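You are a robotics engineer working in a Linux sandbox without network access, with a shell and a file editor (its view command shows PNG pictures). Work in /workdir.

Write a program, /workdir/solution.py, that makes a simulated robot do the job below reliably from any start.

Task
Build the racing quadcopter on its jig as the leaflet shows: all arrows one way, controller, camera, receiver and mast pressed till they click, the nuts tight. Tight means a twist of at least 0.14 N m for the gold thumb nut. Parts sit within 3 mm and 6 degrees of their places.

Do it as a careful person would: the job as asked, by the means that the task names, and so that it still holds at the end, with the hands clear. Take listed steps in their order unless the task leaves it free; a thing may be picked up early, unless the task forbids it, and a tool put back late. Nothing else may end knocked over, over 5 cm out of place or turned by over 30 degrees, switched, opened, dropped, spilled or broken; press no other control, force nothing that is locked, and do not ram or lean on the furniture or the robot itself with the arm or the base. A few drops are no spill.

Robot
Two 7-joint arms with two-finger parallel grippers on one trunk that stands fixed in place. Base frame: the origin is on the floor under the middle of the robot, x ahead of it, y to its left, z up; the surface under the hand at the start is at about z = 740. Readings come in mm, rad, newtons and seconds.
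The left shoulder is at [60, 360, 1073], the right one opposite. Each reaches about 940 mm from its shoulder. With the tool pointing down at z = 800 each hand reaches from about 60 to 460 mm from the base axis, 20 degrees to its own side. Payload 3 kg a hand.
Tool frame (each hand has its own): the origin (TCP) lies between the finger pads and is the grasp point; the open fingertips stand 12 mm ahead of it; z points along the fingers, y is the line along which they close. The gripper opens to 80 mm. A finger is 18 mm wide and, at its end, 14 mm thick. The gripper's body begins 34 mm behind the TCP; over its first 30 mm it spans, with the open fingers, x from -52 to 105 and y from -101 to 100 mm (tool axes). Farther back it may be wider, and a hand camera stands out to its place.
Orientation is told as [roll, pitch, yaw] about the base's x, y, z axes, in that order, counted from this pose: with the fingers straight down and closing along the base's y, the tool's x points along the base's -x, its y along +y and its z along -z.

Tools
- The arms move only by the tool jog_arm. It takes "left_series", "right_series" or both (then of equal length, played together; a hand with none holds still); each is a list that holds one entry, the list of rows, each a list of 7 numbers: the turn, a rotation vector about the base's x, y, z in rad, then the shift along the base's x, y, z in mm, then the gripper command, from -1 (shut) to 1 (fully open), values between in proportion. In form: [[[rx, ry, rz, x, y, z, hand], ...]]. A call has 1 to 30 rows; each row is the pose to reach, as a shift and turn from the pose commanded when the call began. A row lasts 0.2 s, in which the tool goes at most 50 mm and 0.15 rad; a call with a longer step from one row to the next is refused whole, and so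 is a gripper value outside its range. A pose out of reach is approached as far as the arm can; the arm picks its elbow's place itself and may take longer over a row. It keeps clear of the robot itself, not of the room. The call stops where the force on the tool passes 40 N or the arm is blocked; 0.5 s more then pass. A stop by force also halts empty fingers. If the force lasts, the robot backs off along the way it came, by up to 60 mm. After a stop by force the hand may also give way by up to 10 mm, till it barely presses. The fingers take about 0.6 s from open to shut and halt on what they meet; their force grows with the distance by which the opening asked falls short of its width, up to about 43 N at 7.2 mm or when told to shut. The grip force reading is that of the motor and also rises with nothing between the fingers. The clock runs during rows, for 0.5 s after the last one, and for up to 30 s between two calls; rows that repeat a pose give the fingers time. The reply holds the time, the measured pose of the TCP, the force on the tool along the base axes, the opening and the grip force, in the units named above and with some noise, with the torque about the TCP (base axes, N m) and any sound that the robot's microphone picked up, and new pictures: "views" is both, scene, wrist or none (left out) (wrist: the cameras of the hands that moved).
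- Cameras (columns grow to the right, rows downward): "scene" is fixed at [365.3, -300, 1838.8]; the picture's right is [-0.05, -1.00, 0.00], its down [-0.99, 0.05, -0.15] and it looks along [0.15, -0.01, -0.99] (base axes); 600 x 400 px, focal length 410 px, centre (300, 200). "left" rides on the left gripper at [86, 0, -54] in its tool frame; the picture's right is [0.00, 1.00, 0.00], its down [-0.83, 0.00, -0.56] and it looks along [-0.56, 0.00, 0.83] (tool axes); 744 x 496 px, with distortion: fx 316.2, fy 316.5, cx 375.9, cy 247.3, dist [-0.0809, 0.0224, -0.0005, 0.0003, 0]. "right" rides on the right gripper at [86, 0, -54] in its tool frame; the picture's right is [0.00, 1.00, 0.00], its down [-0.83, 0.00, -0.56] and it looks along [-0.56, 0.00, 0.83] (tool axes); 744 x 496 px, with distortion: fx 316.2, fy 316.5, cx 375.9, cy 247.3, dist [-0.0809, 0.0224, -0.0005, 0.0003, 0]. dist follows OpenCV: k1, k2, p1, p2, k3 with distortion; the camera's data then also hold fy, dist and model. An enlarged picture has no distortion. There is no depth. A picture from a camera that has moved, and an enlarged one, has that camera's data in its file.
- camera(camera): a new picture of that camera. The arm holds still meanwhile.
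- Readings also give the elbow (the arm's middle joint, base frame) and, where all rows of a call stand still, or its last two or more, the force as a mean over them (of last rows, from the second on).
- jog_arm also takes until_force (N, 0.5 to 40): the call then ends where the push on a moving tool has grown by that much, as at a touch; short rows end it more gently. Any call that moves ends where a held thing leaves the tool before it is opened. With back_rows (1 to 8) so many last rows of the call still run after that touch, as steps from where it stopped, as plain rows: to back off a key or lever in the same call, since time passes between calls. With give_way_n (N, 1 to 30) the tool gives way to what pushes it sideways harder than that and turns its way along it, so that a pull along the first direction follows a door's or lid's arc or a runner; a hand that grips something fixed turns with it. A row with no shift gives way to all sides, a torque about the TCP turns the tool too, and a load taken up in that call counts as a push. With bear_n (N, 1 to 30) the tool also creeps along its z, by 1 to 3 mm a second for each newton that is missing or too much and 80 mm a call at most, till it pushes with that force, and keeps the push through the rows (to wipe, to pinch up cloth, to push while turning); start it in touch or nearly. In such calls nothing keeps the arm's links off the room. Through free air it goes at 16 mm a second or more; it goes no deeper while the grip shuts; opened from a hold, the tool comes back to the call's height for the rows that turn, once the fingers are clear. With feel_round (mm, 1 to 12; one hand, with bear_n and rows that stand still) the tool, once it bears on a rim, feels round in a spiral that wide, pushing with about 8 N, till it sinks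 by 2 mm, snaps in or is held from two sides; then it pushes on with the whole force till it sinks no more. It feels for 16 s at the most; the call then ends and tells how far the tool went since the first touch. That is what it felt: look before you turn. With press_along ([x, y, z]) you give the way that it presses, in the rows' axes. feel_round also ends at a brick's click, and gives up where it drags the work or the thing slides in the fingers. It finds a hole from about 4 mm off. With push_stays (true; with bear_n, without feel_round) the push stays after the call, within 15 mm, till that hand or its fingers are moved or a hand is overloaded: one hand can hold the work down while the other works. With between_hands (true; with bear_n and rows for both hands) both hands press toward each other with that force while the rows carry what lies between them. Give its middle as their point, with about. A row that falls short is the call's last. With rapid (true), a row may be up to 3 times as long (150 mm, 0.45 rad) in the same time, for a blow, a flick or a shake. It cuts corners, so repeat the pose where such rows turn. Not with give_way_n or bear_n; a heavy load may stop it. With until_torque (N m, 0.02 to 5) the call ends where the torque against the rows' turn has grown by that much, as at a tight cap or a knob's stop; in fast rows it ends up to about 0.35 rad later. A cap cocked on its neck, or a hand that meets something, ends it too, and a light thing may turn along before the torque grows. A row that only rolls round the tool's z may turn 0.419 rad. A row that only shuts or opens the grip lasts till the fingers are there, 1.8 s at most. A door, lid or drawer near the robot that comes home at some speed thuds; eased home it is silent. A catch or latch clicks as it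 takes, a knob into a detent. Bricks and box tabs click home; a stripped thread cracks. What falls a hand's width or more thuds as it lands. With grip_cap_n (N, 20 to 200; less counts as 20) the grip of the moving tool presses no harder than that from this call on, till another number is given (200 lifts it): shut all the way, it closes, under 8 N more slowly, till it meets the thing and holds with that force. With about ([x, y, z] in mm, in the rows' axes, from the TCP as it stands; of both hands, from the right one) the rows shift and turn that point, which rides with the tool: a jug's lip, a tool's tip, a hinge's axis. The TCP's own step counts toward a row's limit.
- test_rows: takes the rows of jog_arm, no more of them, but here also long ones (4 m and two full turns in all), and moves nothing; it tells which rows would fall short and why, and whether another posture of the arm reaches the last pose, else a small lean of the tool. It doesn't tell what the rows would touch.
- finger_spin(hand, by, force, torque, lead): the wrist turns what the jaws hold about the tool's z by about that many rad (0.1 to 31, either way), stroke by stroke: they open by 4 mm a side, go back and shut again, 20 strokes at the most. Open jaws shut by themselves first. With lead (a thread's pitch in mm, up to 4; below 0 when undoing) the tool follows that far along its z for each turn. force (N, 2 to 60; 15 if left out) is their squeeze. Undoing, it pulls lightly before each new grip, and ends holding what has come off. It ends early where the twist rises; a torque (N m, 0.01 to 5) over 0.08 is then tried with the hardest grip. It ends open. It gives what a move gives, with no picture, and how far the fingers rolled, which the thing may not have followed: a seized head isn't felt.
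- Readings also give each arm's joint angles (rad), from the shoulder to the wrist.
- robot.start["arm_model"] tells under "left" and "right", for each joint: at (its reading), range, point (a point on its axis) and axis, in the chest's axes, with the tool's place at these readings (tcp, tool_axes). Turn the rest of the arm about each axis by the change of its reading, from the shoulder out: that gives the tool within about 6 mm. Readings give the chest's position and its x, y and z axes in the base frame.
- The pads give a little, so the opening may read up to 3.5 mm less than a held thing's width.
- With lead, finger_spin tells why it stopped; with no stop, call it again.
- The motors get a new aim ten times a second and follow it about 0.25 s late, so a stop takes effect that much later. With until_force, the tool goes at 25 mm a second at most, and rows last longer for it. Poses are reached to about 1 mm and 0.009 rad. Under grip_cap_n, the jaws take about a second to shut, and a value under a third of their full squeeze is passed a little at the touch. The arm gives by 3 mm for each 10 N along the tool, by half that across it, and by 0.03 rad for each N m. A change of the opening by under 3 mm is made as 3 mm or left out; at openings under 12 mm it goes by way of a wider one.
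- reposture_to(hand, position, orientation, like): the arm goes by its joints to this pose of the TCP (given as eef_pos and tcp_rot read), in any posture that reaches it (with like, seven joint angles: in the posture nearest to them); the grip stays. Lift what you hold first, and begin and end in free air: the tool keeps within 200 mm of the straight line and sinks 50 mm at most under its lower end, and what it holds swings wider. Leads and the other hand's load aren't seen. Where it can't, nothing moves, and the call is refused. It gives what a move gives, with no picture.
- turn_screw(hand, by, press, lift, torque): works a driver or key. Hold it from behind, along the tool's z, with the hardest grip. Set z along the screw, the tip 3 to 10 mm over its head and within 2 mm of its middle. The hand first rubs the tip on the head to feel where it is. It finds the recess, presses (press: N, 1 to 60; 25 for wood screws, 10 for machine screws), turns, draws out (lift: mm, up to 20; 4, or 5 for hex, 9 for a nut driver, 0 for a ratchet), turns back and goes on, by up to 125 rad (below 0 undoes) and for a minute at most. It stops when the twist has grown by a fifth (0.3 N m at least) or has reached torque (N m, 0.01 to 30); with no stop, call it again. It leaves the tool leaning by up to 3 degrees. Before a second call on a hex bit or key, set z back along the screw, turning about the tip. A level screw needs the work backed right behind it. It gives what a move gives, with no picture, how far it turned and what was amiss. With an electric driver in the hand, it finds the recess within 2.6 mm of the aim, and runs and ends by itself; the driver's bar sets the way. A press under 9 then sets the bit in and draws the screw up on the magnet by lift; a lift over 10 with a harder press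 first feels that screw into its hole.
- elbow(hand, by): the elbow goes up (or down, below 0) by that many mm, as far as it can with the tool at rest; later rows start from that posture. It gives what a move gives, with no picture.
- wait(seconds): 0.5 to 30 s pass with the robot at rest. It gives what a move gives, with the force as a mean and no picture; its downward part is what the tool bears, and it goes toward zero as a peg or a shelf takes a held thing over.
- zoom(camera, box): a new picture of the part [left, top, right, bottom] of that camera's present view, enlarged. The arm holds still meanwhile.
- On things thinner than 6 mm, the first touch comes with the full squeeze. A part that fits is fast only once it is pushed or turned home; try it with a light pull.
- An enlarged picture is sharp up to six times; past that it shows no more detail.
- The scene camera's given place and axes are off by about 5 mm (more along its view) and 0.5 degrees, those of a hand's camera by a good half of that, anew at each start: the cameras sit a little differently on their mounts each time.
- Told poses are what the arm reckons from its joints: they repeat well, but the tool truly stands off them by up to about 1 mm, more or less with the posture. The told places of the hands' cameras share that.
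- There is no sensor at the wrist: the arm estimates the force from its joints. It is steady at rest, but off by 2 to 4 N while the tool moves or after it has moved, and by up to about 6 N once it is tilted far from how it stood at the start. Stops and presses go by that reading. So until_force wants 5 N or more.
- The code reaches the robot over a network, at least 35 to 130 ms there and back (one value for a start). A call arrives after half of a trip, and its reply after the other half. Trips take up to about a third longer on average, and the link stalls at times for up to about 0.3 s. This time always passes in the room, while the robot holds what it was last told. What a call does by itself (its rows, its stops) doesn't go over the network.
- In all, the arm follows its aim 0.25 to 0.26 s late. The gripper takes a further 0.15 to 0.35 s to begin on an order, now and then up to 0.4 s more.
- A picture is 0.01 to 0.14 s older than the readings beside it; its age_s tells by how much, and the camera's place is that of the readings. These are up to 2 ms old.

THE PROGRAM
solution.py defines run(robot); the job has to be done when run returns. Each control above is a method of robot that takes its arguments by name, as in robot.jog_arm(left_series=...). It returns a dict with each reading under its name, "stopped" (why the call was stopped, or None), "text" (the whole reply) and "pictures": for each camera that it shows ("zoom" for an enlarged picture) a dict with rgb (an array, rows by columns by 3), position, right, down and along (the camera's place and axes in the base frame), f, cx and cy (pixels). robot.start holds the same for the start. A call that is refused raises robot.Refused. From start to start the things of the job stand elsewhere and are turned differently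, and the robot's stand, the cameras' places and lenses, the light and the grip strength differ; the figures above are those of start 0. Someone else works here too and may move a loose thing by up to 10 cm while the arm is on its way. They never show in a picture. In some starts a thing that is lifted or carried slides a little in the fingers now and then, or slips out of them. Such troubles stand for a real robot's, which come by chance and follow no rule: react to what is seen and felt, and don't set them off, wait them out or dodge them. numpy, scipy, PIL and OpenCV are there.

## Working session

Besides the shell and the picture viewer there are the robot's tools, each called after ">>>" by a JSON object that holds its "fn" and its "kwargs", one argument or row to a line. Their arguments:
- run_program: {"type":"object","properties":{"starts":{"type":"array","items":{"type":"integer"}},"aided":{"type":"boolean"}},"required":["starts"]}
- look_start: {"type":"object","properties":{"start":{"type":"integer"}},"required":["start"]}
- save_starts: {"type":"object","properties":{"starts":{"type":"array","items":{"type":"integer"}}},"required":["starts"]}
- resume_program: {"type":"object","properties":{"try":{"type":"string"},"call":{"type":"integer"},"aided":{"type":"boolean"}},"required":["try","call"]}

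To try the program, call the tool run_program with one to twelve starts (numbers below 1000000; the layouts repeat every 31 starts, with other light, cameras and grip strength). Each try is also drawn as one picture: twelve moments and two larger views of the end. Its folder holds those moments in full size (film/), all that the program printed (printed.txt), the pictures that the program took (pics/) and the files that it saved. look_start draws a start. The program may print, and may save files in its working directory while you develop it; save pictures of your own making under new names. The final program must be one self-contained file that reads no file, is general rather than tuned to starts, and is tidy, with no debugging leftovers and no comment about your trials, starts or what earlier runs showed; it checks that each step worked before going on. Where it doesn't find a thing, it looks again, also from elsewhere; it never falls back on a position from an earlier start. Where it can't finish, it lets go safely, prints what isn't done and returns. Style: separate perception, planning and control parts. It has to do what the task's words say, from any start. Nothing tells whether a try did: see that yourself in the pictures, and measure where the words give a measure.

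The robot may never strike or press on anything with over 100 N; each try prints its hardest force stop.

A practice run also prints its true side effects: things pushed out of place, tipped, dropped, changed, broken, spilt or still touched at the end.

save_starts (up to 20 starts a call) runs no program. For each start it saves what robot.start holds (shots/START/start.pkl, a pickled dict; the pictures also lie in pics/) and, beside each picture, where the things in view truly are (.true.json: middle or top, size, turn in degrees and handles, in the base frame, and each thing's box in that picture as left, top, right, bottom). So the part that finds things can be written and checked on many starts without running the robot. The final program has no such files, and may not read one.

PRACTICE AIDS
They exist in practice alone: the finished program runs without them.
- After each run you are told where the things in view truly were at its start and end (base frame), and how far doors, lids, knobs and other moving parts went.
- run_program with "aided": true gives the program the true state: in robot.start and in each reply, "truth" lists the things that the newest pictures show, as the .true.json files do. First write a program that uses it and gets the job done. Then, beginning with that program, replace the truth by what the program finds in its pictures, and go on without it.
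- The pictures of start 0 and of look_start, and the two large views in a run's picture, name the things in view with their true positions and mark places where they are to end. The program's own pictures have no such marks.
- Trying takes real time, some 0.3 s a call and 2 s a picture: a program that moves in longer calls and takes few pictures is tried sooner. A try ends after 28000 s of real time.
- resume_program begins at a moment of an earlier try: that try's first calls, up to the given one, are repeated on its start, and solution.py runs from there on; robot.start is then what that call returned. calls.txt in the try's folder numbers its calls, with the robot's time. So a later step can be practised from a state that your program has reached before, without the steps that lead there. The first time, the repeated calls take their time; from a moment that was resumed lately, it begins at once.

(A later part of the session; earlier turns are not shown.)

```bash
cd /workdir && cat src/d_vision.py; cat tmp/d22.py
```

```text
# =====================================================================================
# Perception, part 1: pictures, and fitting a shape's edges to them
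# =====================================================================================

Fit = namedtuple("Fit", "pose score")


class View:
    """A picture with the pose of its camera (x right, y down, z ahead)."""

    def __init__(self, picture, camera, hiders=(), neutral=None):
        self.rgb = np.ascontiguousarray(picture["rgb"])
        self.focal = float(picture["f"]), float(picture.get("fy", picture["f"]))
        self.centre = float(picture["cx"]), float(picture["cy"])
        self.lens = [float(term) for term in picture.get("dist", np.zeros(5))]
        self.size = np.array(self.rgb.shape[1::-1])
        self.camera = camera
        self.hiders = list(hiders)
        self.neutral = neutral
        self.mask, self.cache = None, {}

    @property
    def eye(self):
        return self.camera[:3, 3]

    def pixels(self, local):
        """Where points given in the camera's frame show."""
        depth = np.maximum(local[..., 2], 1e-3)
        x, y = local[..., 0] / depth, local[..., 1] / depth
        k1, k2, p1, p2, _ = self.lens
        if k1:
            r2 = np.minimum(x * x + y * y, 4)
            gain = 1 + r2 * (k1 + k2 * r2) + 2 * (p1 * y + p2 * x)
            x, y = x * gain + p2 * r2, y * gain + p1 * r2
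        return np.stack([x * self.focal[0] + self.centre[0], y * self.focal[1] + self.centre[1]], -1)

    def project(self, points):
        return self.pixels((points - self.eye) @ self.camera[:3, :3])

    def cells(self, points):
        """The row and column at which each point shows, and whether it does; they are 0 where not."""
        pixels = self.project(points)
        columns = np.minimum(np.maximum(pixels[..., 0] + 0.5, 0), self.size[0] - 1).astype(np.intp)
        rows = np.minimum(np.maximum(pixels[..., 1] + 0.5, 0), self.size[1] - 1).astype(np.intp)
        return rows, columns, self.unhidden()[rows, columns]

    def sees(self, points):
        return self.cells(points)[2]

    def covered(self, bodies):
        """The pixels that these (shape, pose) pairs cover, as ones."""
        mask = np.zeros(self.size[::-1], np.uint8)
        for shape, pose in bodies:
            for solid in shape.solids:
                local = apply(inverse(self.camera) @ pose, solid.rims)
                pixels = np.clip(self.pixels(local[local[:, 2] > 5]), -3000, 3000)
                if len(pixels) > 2:
                    cv2.fillConvexPoly(mask, cv2.convexHull(np.round(pixels).astype(np.int32)), 1)
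        return mask

    def unhidden(self):
        """The pixels, short of the border, that nothing known to be in the way covers."""
        if self.mask is None:
            self.mask = cv2.dilate(self.covered(self.hiders), np.ones((5, 5), np.uint8), borderValue=1) == 0
        return self.mask

    def behind(self, bodies):
        """The same view with more things in the way."""
        other = copy.copy(self)
        other.hiders, other.mask = self.hiders + list(bodies), None
        return other

    def within(self, frame):
        """The same view, for poses that are given in that frame."""
        self.unhidden()
        other = copy.copy(self)
        other.camera = inverse(frame) @ self.camera
        return other

    def on_level(self, pixels, z):
        """Where the rays through these pixels meet the height z."""
        matrix = np.array([[self.focal[0], 0, self.centre[0]], [0, self.focal[1], self.centre[1]], [0, 0, 1]])
        rays = cv2.undistortPoints(np.array(pixels, float).reshape(-1, 1, 2), matrix, np.array(self.lens))[:, 0]
        rays = at_height(rays, 1) @ self.camera[:3, :3].T
        return self.eye + rays * ((z - self.eye[2]) / np.minimum(rays[:, 2], -1e-3))[:, None]

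    def scale(self, point):
        """Pixels to a millimetre at that point."""
        return self.focal[0] / max(apply(inverse(self.camera), point)[2], 20)

    def tones(self, blur):
        """The picture, smoothed, on a scale that gives edges in dark places their due."""
        if blur not in self.cache:
            smooth = cv2.GaussianBlur(self.rgb.astype(np.float32), (0, 0), blur)
            self.cache[blur] = np.sqrt((smooth + 4) / (self.rgb.mean() + 4)).astype(np.float32)
        return self.cache[blur]

    def edge_maps(self, reach):
        """For eight directions, how clear an edge lies within so many pixels, from 0 to 255."""
        key = ("edges", reach)
        if key not in self.cache:
            tones = self.tones(1.0)
            across, down = (cv2.Sobel(tones, cv2.CV_32F, *way, scale=1 / 8) for way in ((1, 0), (0, 1)))
            xx, xy, yy = ((a * b).sum(2) for a, b in ((across, across), (across, down), (down, down)))
            strength = np.sqrt(xx + yy)
            ridge = np.maximum(strength - cv2.GaussianBlur(strength, (0, 0), 3.0) * 0.8, 0)
            clear = ridge / (ridge + 0.008)
            direction = np.arctan2(2 * xy, xx - yy)
            disc = cv2.getStructuringElement(cv2.MORPH_ELLIPSE, (2 * reach + 1,) * 2)
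            maps = []
            for k in range(8):
                agree = np.clip(np.cos(direction - k * np.pi / 4) * 2.5 - 1.2, 0, 1)
                spread = cv2.dilate((clear * agree).astype(np.float32), disc)
                maps.append((255 * cv2.GaussianBlur(spread, (0, 0), 0.5 + 0.4 * reach)).astype(np.uint8))
            self.cache[key] = np.array(maps)
        return self.cache[key]

    def edge_offsets(self, pixels, normals, reach):
        """The likeliest edge across each pixel: its offset, strength, and whether it gets brighter."""
        span = int(np.ceil(1.5 * reach)) + 3
        steps = np.arange(-span, span + 1, dtype=np.float32)
        line = pixels[:, None] + steps[None, :, None] * normals[:, None]
        side = normals[:, None, ::-1] * [1, -1]
        profile = sum(cv2.remap(self.tones(0.8), (line + k * side).astype(np.float32), None, cv2.INTER_LINEAR,
                                borderMode=cv2.BORDER_REPLICATE) for k in (-1.2, 0, 1.2)) / 3
        change = (profile[:, 2:] - profile[:, :-2]) / 2
        slope = norm(change)
        before, here, after = slope[:, :-2], slope[:, 1:-1], slope[:, 2:]
        peak = (here >= before) & (here > after)
        offset = steps[2:-2] + np.where(peak, (before - after) / np.minimum(2 * (before - 2 * here + after), -1e-9), 0)
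        merit = peak * here / (here + 0.03) * np.exp(-0.5 * (offset / reach) ** 2)
        rows, best = np.arange(len(pixels)), merit.argmax(1)
        return offset[rows, best], (here * peak)[rows, best], np.sign(change[rows, best + 1].sum(1))


def outline(shape, pose, view, most):
    """The shape's edge points that show in the view: their indices, pixels and normals in the picture."""
    seen = shape.edges_seen(apply(inverse(pose), view.eye), most)
    seen = seen[view.sees(apply(pose, shape.points[seen]))]
    pixels = view.project(apply(pose, shape.points[seen]))
    along = unit(view.project(apply(pose, shape.points[seen] + 0.1 * shape.tangents[seen])) - pixels)
    return seen, pixels, along[:, ::-1] * [1, -1]


def align(sights, spreads, reaches, most=500):
    """Finds the numbers that bring shapes' edges onto the edges in pictures.

    A sight is (shape, view, place), where place(numbers) is the shape's pose in the camera's frame.
    The numbers start at zero, and are expected to stay within their spreads. Each reach (mm) is one
    round of matching. Returns the numbers and the share of edge points that matched.
    """
    count = len(spreads)
    spreads = np.r_[spreads, 0.3]
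    numbers = np.zeros(count + 1)
    for reach in reaches:
        matches = []
        for shape, view, place in sights:
            pose = view.camera @ place(numbers[:count])
            seen, pixels, normals = outline(shape, pose, view, most)
            if len(seen):
                window = float(np.clip(reach * view.scale(apply(pose, shape.middle)), 1.2, 25))
                offset, strength, polarity = view.edge_offsets(pixels, normals, window)
                matches.append((view, place, shape.points[seen], normals, (pixels * normals).sum(1) + offset,
                                strength, polarity, np.full(len(seen), window)))
        if not matches:
            return numbers[:count], 0.0

        def misses(trial):
            return np.concatenate([(view.pixels(apply(place(trial[:count]), points)) * normals).sum(1)
                                   - found + trial[count] * polarity
                                   for view, place, points, normals, found, _, polarity, _ in matches])

        strength, window = (np.concatenate([match[k] for match in matches]) for k in (5, 7))
        trust = strength ** 2 / (strength ** 2 + 0.015 ** 2)
        miss = misses(numbers)
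        slopes = np.stack([(misses(numbers + 1e-3 * step) - miss) * 1e3 for step in np.diag(spreads)], 1)
        change = np.zeros(count + 1)
        for tolerance in (1.0, 0.6, 0.4, 0.4):
            left = miss + slopes @ change
            weights = trust / (1 + (left / (tolerance * window)) ** 2) ** 2 / (0.8 + 0.2 * window) ** 2
            normal = slopes.T @ (slopes * weights[:, None]) + np.eye(count + 1)
            change = -np.linalg.solve(normal, slopes.T @ (weights * miss) + numbers / spreads)
        numbers = numbers + change * spreads
    matched = float(np.mean(trust / (1 + ((miss + slopes @ change) / window) ** 4)))
    return numbers[:count], matched


def refine(shape, pose, views, spreads, reaches=(1.5, 0.8, 0.4, 0.25, 0.25), most=500):
    """The pose near this one that fits best; spreads bound its shift and turn along the base's axes."""
    pivot = shift(*shape.middle)

    def changed(step):
        return moved(pose @ pivot, step) @ inverse(pivot)

    sights = [(shape, view, lambda step, back=inverse(view.camera): back @ changed(step)) for view in views]
    step, score = align(sights, np.array(spreads, float), reaches, most)
    return Fit(changed(step), score)


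def edge_scorer(shape, pose, views, most):
    """A function that tells how well the edges agree with the pictures, for each of many poses near this one."""
    middle, outlines = apply(pose, shape.middle), []
    for view in views:
        seen, _, normals = outline(shape, pose, view, most)
        outlines.append((view, shape.points[seen], np.round(np.arctan2(*normals.T[::-1]) * 8 / np.pi).astype(int) % 8))

    def scores(poses, reach):
        total = np.zeros(len(poses))
        for view, points, direction in outlines:
            maps = view.edge_maps(int(np.clip(round(reach * view.scale(middle)), 1, 9)))
            rows, columns, _ = view.cells(placed(poses, points))
            total += maps[direction, rows, columns].sum(1)
        return total / 255 / max(sum(len(points) for _, points, _ in outlines), 25)

    return scores


def stepped(shape, pose, steps):
    """The poses after many steps, each a shift and a turn about the shape's middle."""
    middle = apply(pose, shape.middle)
    poses = np.tile(np.eye(4), (len(steps), 1, 1))
    spins = Rotation.from_rotvec(steps[:, 3:]).as_matrix()
    poses[:, :3, :3] = spins @ pose[:3, :3]
    poses[:, :3, 3] = spins @ (pose[:3, 3] - middle) + middle + steps[:, :3]
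    return poses


def grid(*ranges):
    """All steps on a grid; each of six ranges is (extent, pitch), or 0 for none."""
    axes = [np.arange(-int(r[0] / r[1]), int(r[0] / r[1]) + 1) * r[1] if r else [0.0] for r in ranges]
    return np.array(list(itertools.product(*axes)))


def best_step(shape, pose, views, steps, reach, most=160):
    """The pose after the step that suits the pictures' edges best, and its score."""
    poses, scorer = stepped(shape, pose, steps), edge_scorer(shape, pose, views, most)
    scores = np.concatenate([scorer(poses[first:first + 1000], reach) for first in range(0, len(poses), 1000)])
    return poses[scores.argmax()], scores.max()
exec(open('/workdir/tmp/load.py').read())
import re
for run in sys.argv[1:]:
    run=os.path.basename(run); L=open(f'runs/{run}/log.txt').read().split('\n')
    for i,l in enumerate(L):
        if ' dropped ' in l:
            ns=[]
            for m in L[i+1:]:
                if m.startswith('   view'): ns.append(int(m.split()[1]))
                if 'stock' in m: break
            if not ns or not os.path.exists(f'runs/{run}/v{ns[-1]+1:03d}.pkl'): continue
            vs=[vload(run,n)[0] for n in ns]; _,w,d=vload(run,ns[-1]+1); out=[]
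            seated=[t for t in w.things if t.seat]
            if len(seated)>6 or not seated: continue
            for t in seated:
                hv=hidden_by(vs,[o for o in w.things if o is not t and o.kind in KIT and (not o.seat or o.low[2]>t.low[2]+1)])
                bv=best_views(t.shape,t.pose,hv)
                see=max([v.sees(apply(t.pose,t.shape.points)).mean() for v in bv],default=0)
                if see>.3:
                    f=refine(t.shape,t.pose,bv,[1.5,1.5,.5,.01,.01,.02],(2,1.2,.8),200)
                    out.append(f"{t.kind[:3]} see{see:.2f} e{f.score:.2f} j{judge(patterns(t.kind)[0],f.pose,bv):.2f}")
            print(run,l[:40].strip(),'|',' ; '.join(out),flush=True)
```

```bash
cd /workdir && cat src/e_detect.py
```

```text
# =====================================================================================
# Perception, part 2: finding things by their colours and edges
# =====================================================================================

HUES = {"red": (-20, 10, 0.45, 2), "orange": (11, 28, 0.36, 2), "wood": (27, 43, 0.26, 0.6),
        "yellow": (32, 62, 0.58, 2), "green": (105, 170, 0.3, 2), "blue": (200, 245, 0.4, 2),
        "purple": (250, 325, 0.2, 2)}  # the range of hue and of saturation, where the table counts as neutral
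COLOURS = list(HUES) + ["black", "white", "grey"]
BOXES = ("camera", "receiver")
QUARTER_TURNS = [turn(z=k * np.pi / 2) for k in (1, 2, 3)]
FLIPS = {kind: [shift(z=height) @ turn(x=np.pi)] for kind, height in (("camera", 24), ("receiver", 16), ("nut", 12))}
TWINS = {  # the turns, in a thing's own frame, after which its outline is much the same
    "jig": [turn(z=np.pi)], "camera": FLIPS["camera"],
    **dict.fromkeys(("bottom plate", "deck plate", "top plate"), [shift(5) @ turn(z=np.pi)]),
    **dict.fromkeys(("power board", "controller", "receiver"), QUARTER_TURNS)}
USUAL_RESTS = {"camera": 3, "standoff": 2}  # in how many of their rests these often lie; other parts stand upright
Guess = namedtuple("Guess", "score pose view pattern")
Found = namedtuple("Found", "kind pose score")


def ramp(values, low, high):
    return np.clip((values - low) / (high - low), 0, 1)


def table_colour(pictures):
    """The colour that the table has for one camera: the commonest of the pale, even ones."""
    pixels = np.vstack([cv2.resize(rgb, None, fx=0.125, fy=0.125, interpolation=cv2.INTER_AREA)[:42].reshape(-1, 3)
                        for rgb in pictures]).astype(float) + 1
    tints = np.log(pixels[:, [0, 2]] / pixels[:, [1]])
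    pale = (norm(tints) < 0.4) & (pixels[:, 1] > 0.5 * np.median(pixels[:, 1]))
    pixels, tints = pixels[pale], tints[pale]
    trials = tints[::max(1, len(tints) // 200)]
    support = (norm(tints[None] - trials[:, None]) < 0.03).sum(1) * np.exp(3 * (trials[:, 1] - trials[:, 0]))
    return np.median(pixels[norm(tints - trials[support.argmax()]) < 0.04], axis=0)


def colour_maps(view):
    """For each of the colours, how well each pixel agrees with it, from 0 to 255."""
    if "colours" not in view.cache:
        balanced = cv2.GaussianBlur(view.rgb.astype(np.float32), (0, 0), 0.6) / view.neutral.astype(np.float32)
        hue, saturation, value = cv2.split(cv2.cvtColor(balanced, cv2.COLOR_RGB2HSV))
        hue = np.where(hue > 335, hue - 360, hue)
        small, pale = (cv2.resize(layer, None, fx=0.125, fy=0.125, interpolation=cv2.INTER_AREA)
                       for layer in (value, saturation))
        light = np.ones_like(small)
        for blur in (9, 5):
            table = ((pale < 0.13) & (small > 0.6 * light) & (small < 1.3 * light)).astype(np.float32)
            total, count = (cv2.GaussianBlur(a, (0, 0), blur) for a in (small * table, table))
            light = (total + 0.05 * light) / (count + 0.05)
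        value = value / cv2.resize(light, value.shape[::-1])
        tinted = ramp(value * saturation, 0.08, 0.2)
        saturation = saturation + 0.5 * ramp(value, 1.5, 1.9) * ramp(hue, 40, 45) * ramp(saturation, 0.2, 0.3)  # gleams
        maps = [ramp(hue, low - 3, low + 2) * ramp(hue, high + 3, high - 2)
                * ramp(saturation, least - 0.08, least + 0.06) * ramp(saturation, most + 0.06, most - 0.06) * tinted
                for low, high, least, most in HUES.values()]
        neutral = ramp(saturation, 0.26, 0.16)
        black, white = ramp(value, 0.68, 0.5) * ramp(value * saturation, 0.42, 0.28), ramp(value, 1.12, 1.35) * neutral
        maps += [black, white, neutral * (1 - black) * (1 - white)]
        view.cache["colours"] = (255 * np.array(maps)).astype(np.uint8)
    return view.cache["colours"]


class Pattern:
    """Points of a thing that lies in one of its rests, with the colours that should and should not show there."""

    def __init__(self, kind, rest):
        self.kind, self.shape, self.rest = kind, SHAPES[kind], rest
        pitch = max(0.5, self.shape.radius / 150)
        first, top, owner, foot = self.shape.relief(rest, pitch)
        names = np.array([COLOURS.index(colour) if colour else -2 for colour in self.shape.colours] + [-1])
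        labels = names[owner].astype(np.int32)
        for colour, mark in self.shape.marks if rest[2, 2] > 0.9 else []:
            corners = np.round(apply(rest, mark)[:, 1::-1] / pitch - first[::-1]).astype(np.int32)
            cv2.fillPoly(labels, [corners], COLOURS.index(colour) if colour else -2)
        random = np.random.default_rng(0)
        areas = {label: (labels == label).sum() * pitch ** 2 for label in np.unique(labels) if label >= 0}
        self.main = max(areas, key=areas.get)
        self.area = areas[self.main]
        groups = []
        for label, area in areas.items():
            depth = distance_transform_edt(labels == label) * pitch
            least = min(max(1.5, pitch), 0.55 * depth.max())
            cells = random.permutation(np.argwhere(depth >= least))[:16]
            if label == self.main:
                inside = distance_transform_edt(owner >= 0) * pitch
                rim = np.argwhere((depth >= least) & (inside < least + 2.5))
                cells = np.vstack([cells, random.permutation(rim)[:26]])
            high, low = top[tuple(cells.T)], foot[tuple(cells.T)]
            sunk = random.random(len(cells)) * (high - low) * (len(areas) == 1)
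            groups.append((np.c_[(cells + first) * pitch, high - sunk], label, True, area ** 0.3))
        if COLOURS[self.main] != "grey":
            padded = np.pad(owner < 0, 16, constant_values=True)
            gap, nearest = distance_transform_edt(padded, return_indices=True)
            cells = random.permutation(np.argwhere(np.abs(gap * pitch - max(4.5, 3 * pitch)) < pitch))[:36]
            beside = tuple(nearest[:, cells[:, 0], cells[:, 1]] - 16)
            groups.append((np.c_[(cells - 16 + first) * pitch, (top[beside] + foot[beside]) / 2], self.main, False,
                           self.area ** 0.3))
        self.points = apply(inverse(rest), np.vstack([group[0] for group in groups]))
        member = np.repeat(np.arange(len(groups)), [len(group[0]) for group in groups])
        self.colours, self.wanted, powers = (np.array([group[k] for group in groups]) for k in (1, 2, 3))
        self.colours, self.wanted, self.powers = self.colours[member], self.wanted[member], powers / powers.sum()
        self.groups = (member[:, None] == np.arange(len(groups))).astype(np.float32)
        keys = [COLOURS.index(name) for name in ("orange", "black") if "plate" in kind]
        self.keys = {key: areas[key] for key in keys if key in areas} or {self.main: self.area}

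    def scores(self, poses, views):
        """How well the colours agree with the pictures, for each of many poses."""
        points = placed(poses, self.points)
        total, count = np.zeros((2,) + points.shape[:2], np.float32)
        for view in views:
            rows, columns, shown = view.cells(points)
            total += colour_maps(view)[self.colours, rows, columns] * shown
            count += shown
        agree = np.where(self.wanted, total / 255, count - total / 255)
        doubt = 0.08 * self.groups.sum(0)
        shares = (agree @ self.groups + 0.3 * doubt) / (count @ self.groups + doubt)
        return np.exp(np.log(0.05 + 0.95 * shares) @ self.powers)

    def guesses(self, view, level, random, within):
        """For each patch of a key colour in the picture, the pose on that level that suits it best."""
        guesses = []
        for key, area in self.keys.items():
            patches = ((colour_maps(view)[key] > 110) & view.unhidden()).astype(np.uint8)
            count, labels, stats, middles = cv2.connectedComponentsWithStats(patches)
            anchors = apply(self.rest, self.points[(self.colours == key) & self.wanted])
            for index in range(1, count):
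                left, top, width, height, size = stats[index]
                place = view.on_level(middles[index], level)[0] if size > 5 else None
                size = size / view.scale(place) ** 2 / area if size > 5 and within(place) else 0
                if not 0.12 < size < 25:
                    continue
                pixels = np.argwhere(labels[top:top + height, left:left + width] == index)[:, ::-1] + [left, top]
                trials = int((120 + 14 * min(self.shape.radius, 130)) * np.clip(size, 0.7, 3))
                anchor = anchors[random.integers(len(anchors), size=trials)]
                spins = Rotation.from_rotvec(random.uniform(-np.pi, np.pi, (trials, 1)) * UP)
                poses = np.tile(np.eye(4), (trials, 1, 1))
                poses[:, :3, :3] = spins.as_matrix()
                poses[:, :3, 3] = view.on_level(pixels[random.integers(len(pixels), size=trials)],
                                                level + anchor[:, 2]) - spins.apply(anchor)
                poses = poses @ self.rest
                scores = self.scores(poses, [view])
                for _ in range(1 + (size > 1.5) + (size > 3)):
                    best = scores.argmax()
                    guesses.append(Guess(scores[best], poses[best], view, self))
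                    apart = norm((poses - poses[best])[:, :3] @ np.r_[self.shape.middle, 1])
                    scores = scores * (apart > self.shape.radius)
        return guesses


@functools.cache
def patterns(kind):
    return [Pattern(kind, rest) for rest in rests(kind)]


def climb(pattern, pose, views, spreads, random, rounds=6, trials=130):
    """Improves a rough pose by rounds of random steps; spreads holds typical steps. None if the colours are wrong."""
    shape, best = pattern.shape, 0.0
    for number in range(rounds):
        steps = random.standard_normal((trials, len(spreads))) @ spreads
        steps[0] = 0
        poses = stepped(shape, pose, steps)
        scores = pattern.scores(poses, views)
        if number == 2:
            if best < 0.45:
                return None
            edge_scores = edge_scorer(shape, pose, views, 110)
        if number >= 2:
            scores = scores * (0.25 + edge_scores(poses, 2.5 if number < rounds - 2 else 1.3))
        order = np.argsort(-scores)[:trials // 8]
        pose, best = poses[order[0]], scores[order[0]]
        spreads = np.vstack([(steps[order] - steps[order].mean(0)) / np.sqrt(len(order)) * 0.9, 0.45 * spreads])
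    return pose


def judge(pattern, pose, views):
    """From 0 to 1, how well colours and edges together bear out that the thing lies there."""
    edges = edge_scorer(pattern.shape, pose, views, 220)(pose[None], 0.5)[0]
    return float(pattern.scores(pose[None], views)[0] * np.sqrt(edges))


def best_views(shape, pose, views, most=4):
    """The views that show the thing largest."""
    middle = apply(pose, shape.middle)
    points = apply(pose, shape.points[::max(1, len(shape.points) // 30)])
    merits = np.array([view.sees(points).mean() ** 2 * view.scale(middle) / norm(view.eye - middle) for view in views])
    return [views[k] for k in np.argsort(-merits)[:most] if merits[k] > 0.1 * merits.max()]


def arrow_match(shape, pose, views):
    """From 0 to 1, how well the pictures show the thing's arrow near where this pose puts it; None if out of view."""
    mark = shape.marks[0][1]
    middle, length = (mark.min(0) + mark.max(0)) / 2, np.ptp(mark[:, 0])
    points = middle + grid((0.7 * length, length / 12), (0.5 * length, length / 12), 0, 0, 0, 0)[:, :3]
    inside = np.array([cv2.pointPolygonTest(mark[:, :2].astype(np.float32), point[:2], False) > 0 for point in points])
    points = apply(pose, points + grid((4, 1), (1, 1), 0, 0, 0, 0)[:, None, :3])
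    expected, matches = unit(inside - inside.mean()), []
    for view in views:
        rows, columns, shown = view.cells(points)
        tones = view.tones(0.8)[rows, columns]
        if shown.mean() > 0.9:
            tones = (tones - tones[shown].mean(0)) * shown[..., None]
            matches.append(norm(expected @ tones) / (norm(tones.reshape(len(tones), -1)) + 0.2))
    return np.mean(matches, axis=0).max() if matches else None


def right_way_round(pattern, pose, views, spreads, reaches):
    """Of this pose and those that the thing's outline can hardly tell from it, the right one."""
    shape = pattern.shape
    twins = [pose @ twin for twin in TWINS.get(pattern.kind, [])]
    if twins and shape.marks and shape.marks[0][0] and pose[2, 2] > 0.5:
        best = int(np.argmax([arrow_match(shape, pose, views) or 0.7]
                             + [arrow_match(shape, twin, views) or 0.35 for twin in twins]))
        return refine(shape, twins[best - 1], views, spreads, (3,) + reaches, 200).pose if best else pose
    twins = [refine(shape, twin, views, spreads, reaches, 200).pose for twin in twins if abs(twin - pose)[2, 2] < 0.5]
    return max([pose] + twins, key=lambda candidate: judge(pattern, candidate, views)) if twins else pose


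def pin_down(pattern, pose, source, views, random, tilts):
    """From a guess in one view to the best fit in all of them.

    There is one attempt for each of the tilts, which tells how far the thing may lean; with 0 it keeps its height too.
    """
    shape, best = pattern.shape, Found(pattern.kind, pose, 0.0)
    views, ray = best_views(shape, pose, views), source.eye - apply(pose, shape.middle)
    wide, reaches = 1.5 + shape.radius / 25, (2.5, 1.5, 1)
    for tilt in tilts:
        if not views or (best.score > 0.7 and shape.radius < 50):
            break
        spreads = np.diag([wide, wide, 0, tilt, tilt, 0.04 + 2.5 / shape.radius])
        spreads[2, :3] = bool(tilt) * 7 * ray / ray[2]
        rough = climb(pattern, moved(pose, 0.8 * spreads[2]), views, spreads, random, rounds=9 if tilt else 6)
        if rough is None:
            continue
        bounds = [2, 2, 2, tilt, tilt, 0.1] if tilt else [2, 2, 0.3, 0.002, 0.002, 0.1]
        fit = right_way_round(pattern, refine(shape, rough, views, bounds, reaches, 200).pose, views, bounds, reaches)
        score = judge(pattern, fit, views)
        if score > best.score + 0.015 and lowest(shape, fit) > lowest(shape, pose) - 5 - 2 * tilt * shape.radius:
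            best = Found(pattern.kind, fit, score)
    return best


def overlap(kind, pose, other_kind, other_pose):
    """Whether two things in these poses would take up much of the same room."""
    pair = sorted([(SHAPES[kind], pose), (SHAPES[other_kind], other_pose)], key=lambda entry: entry[0].radius)
    (small, small_pose), (large, large_pose) = pair
    if norm(apply(small_pose, small.middle) - apply(large_pose, large.middle)) > small.radius + large.radius:
        return False
    if kind == other_kind and norm((apply(pose, small.middle) - apply(other_pose, small.middle))[:2]) < 8:
        return True
    back = inverse(large_pose) @ small_pose
    apart = norm(apply(back, small.middle) - large.middle)
    if other_kind in KIT and small.radius > 0.7 * large.radius and apart < min(small.radius * 0.6, 16):
        return True
    gaps = large.gaps(apply(back, small.points[::max(1, len(small.points) // 60)]))
    near = np.mean(gaps < (2 if kind in KIT and other_kind in KIT else -1.5))
    return near > (0.3 if small.radius > 0.6 * large.radius else 0.6)


def distinct(entries, known):
    """The best of the finds that clash neither with each other nor with a known thing, best first."""
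    chosen = []
    for entry in sorted(entries, key=lambda entry: -entry.score):
        if not any(overlap(entry.kind, entry.pose, other.kind, other.pose) for other in chosen + known):
            chosen.append(entry)
    return chosen


def floating(world, kind, poses):
    """For each pose, whether the part would hang in the air."""
    return world.rise(placed(poses, part_points(kind)[::3]), WIDE, world.things) < -8


def lifted(world, guess, views):
    """A guess from one view, moved along the line of sight to the height at which all the views agree best."""
    shape, ray = guess.pattern.shape, guess.view.eye - apply(guess.pose, guess.pattern.shape.middle)
    heights = world.level - lowest(shape, guess.pose) + np.arange(0, 80, 3)
    poses = stepped(shape, guess.pose, np.outer(heights, np.r_[ray / ray[2], 0, 0, 0]))
    scores = guess.pattern.scores(poses, views) * ~floating(world, guess.pattern.kind, poses)
    return guess._replace(score=scores.max(), pose=poses[scores.argmax()])


def first_guesses(world, lying, views, tumbled):
    """Rough poses in which the colours suggest one of these patterns, best first."""
    regions = [(world.level, world.in_work_area)]
    regions += [(world.level + 45, lambda place: norm((place - world.jig.middle)[:2]) < 150)] * tumbled
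    guesses = [guess for pattern, view, (level, within) in itertools.product(lying, views, regions)
               for guess in pattern.guesses(view, level, world.random, within) if guess.score > 0.4]
    guesses = [lifted(world, guess, views) if tumbled else guess for guess in guesses]
    return sorted(guesses, key=lambda guess: -guess.score)


def find(world, lying, views, tumbled):
    """Finds of one kind's patterns that are none of the known things. A tumbled part may lie aslant and high up."""
    kind = lying[0].kind
    shape, count, found, tried = SHAPES[kind], world.missing(kind), [], []
    tilts = (0, 0.12 if shape.radius > 50 else 0.03) + (0.3,) * tumbled
    for score, pose, view, pattern in first_guesses(world, lying, views, tumbled):
        middle = apply(pose, shape.middle)
        repeats = sum(other is pattern and norm(middle - place) < 8 + shape.radius / 3 for other, place in tried)
        sure = [entry for entry in found if entry.score > 0.6]
        if len(tried) > (2 if tumbled else 8) + 6 * count or (len(sure) >= count and score < 0.7):
            break
        if (repeats >= 1 + (not any(overlap(kind, pose, kind, entry.pose) for entry in sure))
                or not world.in_work_area(middle)
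                or any(overlap(kind, pose, thing.kind, thing.pose) for thing in world.mistakable(kind))):
            continue
        tried.append((pattern, middle))
        entry = pin_down(pattern, pose, view, views, world.random, tilts)
        middle = apply(entry.pose, shape.middle)
        fixtures = [thing for thing in world.things if thing.kind not in KIT]
        sunk = world.heights(middle[None], 0, fixtures)[0] - lowest(shape, entry.pose)
        if 3 < sunk < 25 and shape.radius < 45 and not tumbled:
            ray = view.eye - middle
            entry = pin_down(pattern, shift(*ray * sunk / ray[2]) @ entry.pose, view, views, world.random, tilts)
        elif not tumbled and floating(world, kind, entry.pose[None])[0]:
            entry = max(pin_down(pattern, pose, view, views, world.random, [0]),
                        entry._replace(score=entry.score - 0.1), key=lambda option: option.score)
        unusual = patterns(kind).index(pattern) >= USUAL_RESTS.get(kind, 1)
        if lowest(shape, entry.pose) > world.level - 5 and not (tumbled and floating(world, kind, entry.pose[None])[0]):
            found.append(entry._replace(score=entry.score - 0.08 * unusual))
    return found


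def find_wooden(kind, views, level, centre, known=()):
    """A wooden fixture within some 500 mm of the centre: its outline is laid over a plan of where wood shows."""
    shape, pattern, pitch = SHAPES[kind], patterns(kind)[0], 4.0
    places = np.stack(np.mgrid[-450:450:pitch, -600:600:pitch], -1) + centre[:2]
    total, count = np.zeros((2,) + places.shape[:2], np.float32)
    for view in views:
        rows, columns, shown = view.cells(np.dstack([places, np.full(places.shape[:2], level + 6)]))
        total += shown * colour_maps(view)[pattern.main, rows, columns] / 255
        count += shown
    plan = (2 * total - count) / np.maximum(count, 1)
    for thing in known:
        plan[thing.heights(places, 0) > 0] = -0.5
    half = int(shape.radius / pitch) + 5
    first, _, owner, _ = shape.relief(shift(half * pitch, half * pitch), pitch)
    wood, body = np.zeros((2, 2 * half + 1, 2 * half + 1), np.float32)
    for layer, cells in ((wood, np.array(shape.colours + [None])[owner] == "wood"), (body, owner >= 0)):
        layer[tuple((np.argwhere(cells) + first).T)] = 1
    ring = cv2.dilate(body, np.ones((7, 7), np.uint8)) - wood
    stencil, peaks = 0.6 * wood / wood.sum() - 0.4 * ring / ring.sum(), []
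    for yaw in np.arange(0, 180, 2.0):
        turned = cv2.warpAffine(stencil, cv2.getRotationMatrix2D((half, half), yaw, 1), stencil.shape)
        match = cv2.filter2D(plan, -1, turned, borderType=cv2.BORDER_CONSTANT)
        peaks.append((match.max(), *places[np.unravel_index(match.argmax(), match.shape)], yaw * DEG))
    _, x, y, yaw = max(peaks)
    pose, bounds = flat(x, y, level, yaw), [2, 2, 0.3, 0.002, 0.002, 0.02]
    views = best_views(shape, pose, views)
    if not views:
        return Found(kind, pose, 0.0)
    pose = best_step(shape, pose, views, grid((8, 2), (8, 2), 0, 0, 0, (0.05, 0.0125)), 1.5)[0]
    pose = right_way_round(pattern, refine(shape, pose, views, bounds, (3, 2, 1.5), 300).pose, views, bounds, (2, 1.5))
    return Found(kind, pose, max(peaks)[0])


def slid_home(entry, views, way, extent):
    """A long thing that shows only in part, slid along that way of its own until its ends fit too."""
    pattern = patterns(entry.kind)[0]
    steps = np.outer(np.arange(-extent, extent, 1.5), np.r_[entry.pose[:3, :3] @ way, 0, 0, 0])
    poses = stepped(pattern.shape, entry.pose, steps)
    corners = pattern.shape.solids[0].corners
    side = corners[corners @ way == (corners @ way).max()]
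    spots = np.random.default_rng(0).dirichlet(np.ones(len(side)), 40) @ side * [1, 1, 0.4]
    spots = np.vstack([spots, spots - 2 * np.outer(spots @ way, way)])
    outward, scores = np.sign(spots @ way)[:, None] * way * 3.5, np.zeros(len(poses))
    for view in views:
        (rows, columns, shown), (far_rows, far_columns, far_shown) = (
            view.cells(placed(poses, spots + sign * outward)) for sign in (-1, 1))
        colour = colour_maps(view)[pattern.main]
        scores += (shown * far_shown * (colour[rows, columns] / 255 - colour[far_rows, far_columns] / 255)).sum(1)
    scores = np.maximum(scores, 1) * pattern.scores(poses, views) ** 2
    pose = refine(pattern.shape, poses[scores.argmax()], views, [2, 2, 0.3, 0.002, 0.002, 0.02], (3, 2, 1.5), 300).pose
    return Found(entry.kind, pose, judge(pattern, pose, views))


def find_leaflets(views, jig):
    """The leaflets, which stand behind the jig and face the robot."""
    pattern, random, found = patterns("leaflet")[0], np.random.default_rng(0), []
    behind = flat(*jig[:3, 3] + [220, 200, 0], wrap(2 * yaw_of(jig) + np.pi) / 2)
    poses = stepped(pattern.shape, behind, grid((100, 7), (800, 9), 0, 0, 0, (0.05, 0.05)))
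    scores = np.concatenate([pattern.scores(part, views) for part in np.array_split(poses, 20)])
    for _ in range(2):
        best = pin_down(pattern, poses[scores.argmax()], views[0], views, random, [0])
        found.append(max(best, slid_home(best, views, np.array(ACROSS), 260), key=lambda entry: entry.score))
        scores = scores * (np.abs(poses[:, 1, 3] - found[-1].pose[1, 3]) > 420)
    return [entry for entry in found if entry.score > 0.4]


def find_table_edge(views, jig, heading):
    """The long straight edge of the table that lies that way from the jig: (outward direction, distance, score)."""
    best = (None, None, 0.0)
    for angle in heading + np.arange(-0.08, 0.081, 0.008):
        out, along = np.array([np.cos(angle), np.sin(angle), 0]), np.array([-np.sin(angle), np.cos(angle), 0])
        offsets = np.arange(200, 720, 2.0)
        points = jig[:3, 3] + offsets[:, None, None] * out + np.arange(-500, 500, 20.0)[:, None] * along
        total, count = np.zeros((2, len(offsets)))
        for view in views:
            rows, columns, shown = view.cells(points)
            way = np.gradient(view.project(points[::16]), axis=1).repeat(16, 0)[:len(offsets)]
            direction = np.round(np.arctan2(-way[..., 0], way[..., 1]) * 8 / np.pi).astype(int) % 8
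            total += (view.edge_maps(1)[direction, rows, columns] * shown).sum(1) / 255
            count += shown.sum(1)
        scores = total / (count + 12)
        if scores.max() > best[2]:
            nearest = np.argmax(scores > 0.7 * scores.max())  # the edge's underside shows as a second line beyond it
            best = out, offsets[nearest + scores[nearest:nearest + 3].argmax()] + out @ jig[:3, 3], scores.max()
    return best


def foreign_pixels(view, things):
    """Where the picture shows neither bare table nor one of the things."""
    edgy = cv2.dilate(view.edge_maps(1).max(0), np.ones((3, 3), np.uint8)) > 150
    odd = cv2.morphologyEx(((colour_maps(view)[COLOURS.index("grey")] < 128) | edgy).astype(np.uint8),
                           cv2.MORPH_CLOSE, np.ones((7, 7), np.uint8))
    known = cv2.dilate(view.covered([(thing.shape, thing.pose) for thing in things]), np.ones((17, 17), np.uint8))
    return (odd > 0) & (known == 0)


def clutter_heights(views, things, places, level):
    """How high above the table something unknown may reach over each place; not a number where no view shows it."""
    foreign = [foreign_pixels(view, things) for view in views]
    heights, standing = np.zeros(len(places)), np.ones(len(places), bool)
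    for low, high in itertools.pairwise((0, 10, 20, 35, 50, 70, 100)):
        seen, free = np.zeros((2, len(places)), bool)
        for view, pixels in zip(views, foreign):
            rows, columns, shown = view.cells(at_height(places, level + low))
            seen |= shown
            free |= shown & ~pixels[rows, columns]
        heights[~seen & (low == 0)] = np.nan
        standing &= seen & ~free
        heights[standing] = high
    return heights
```

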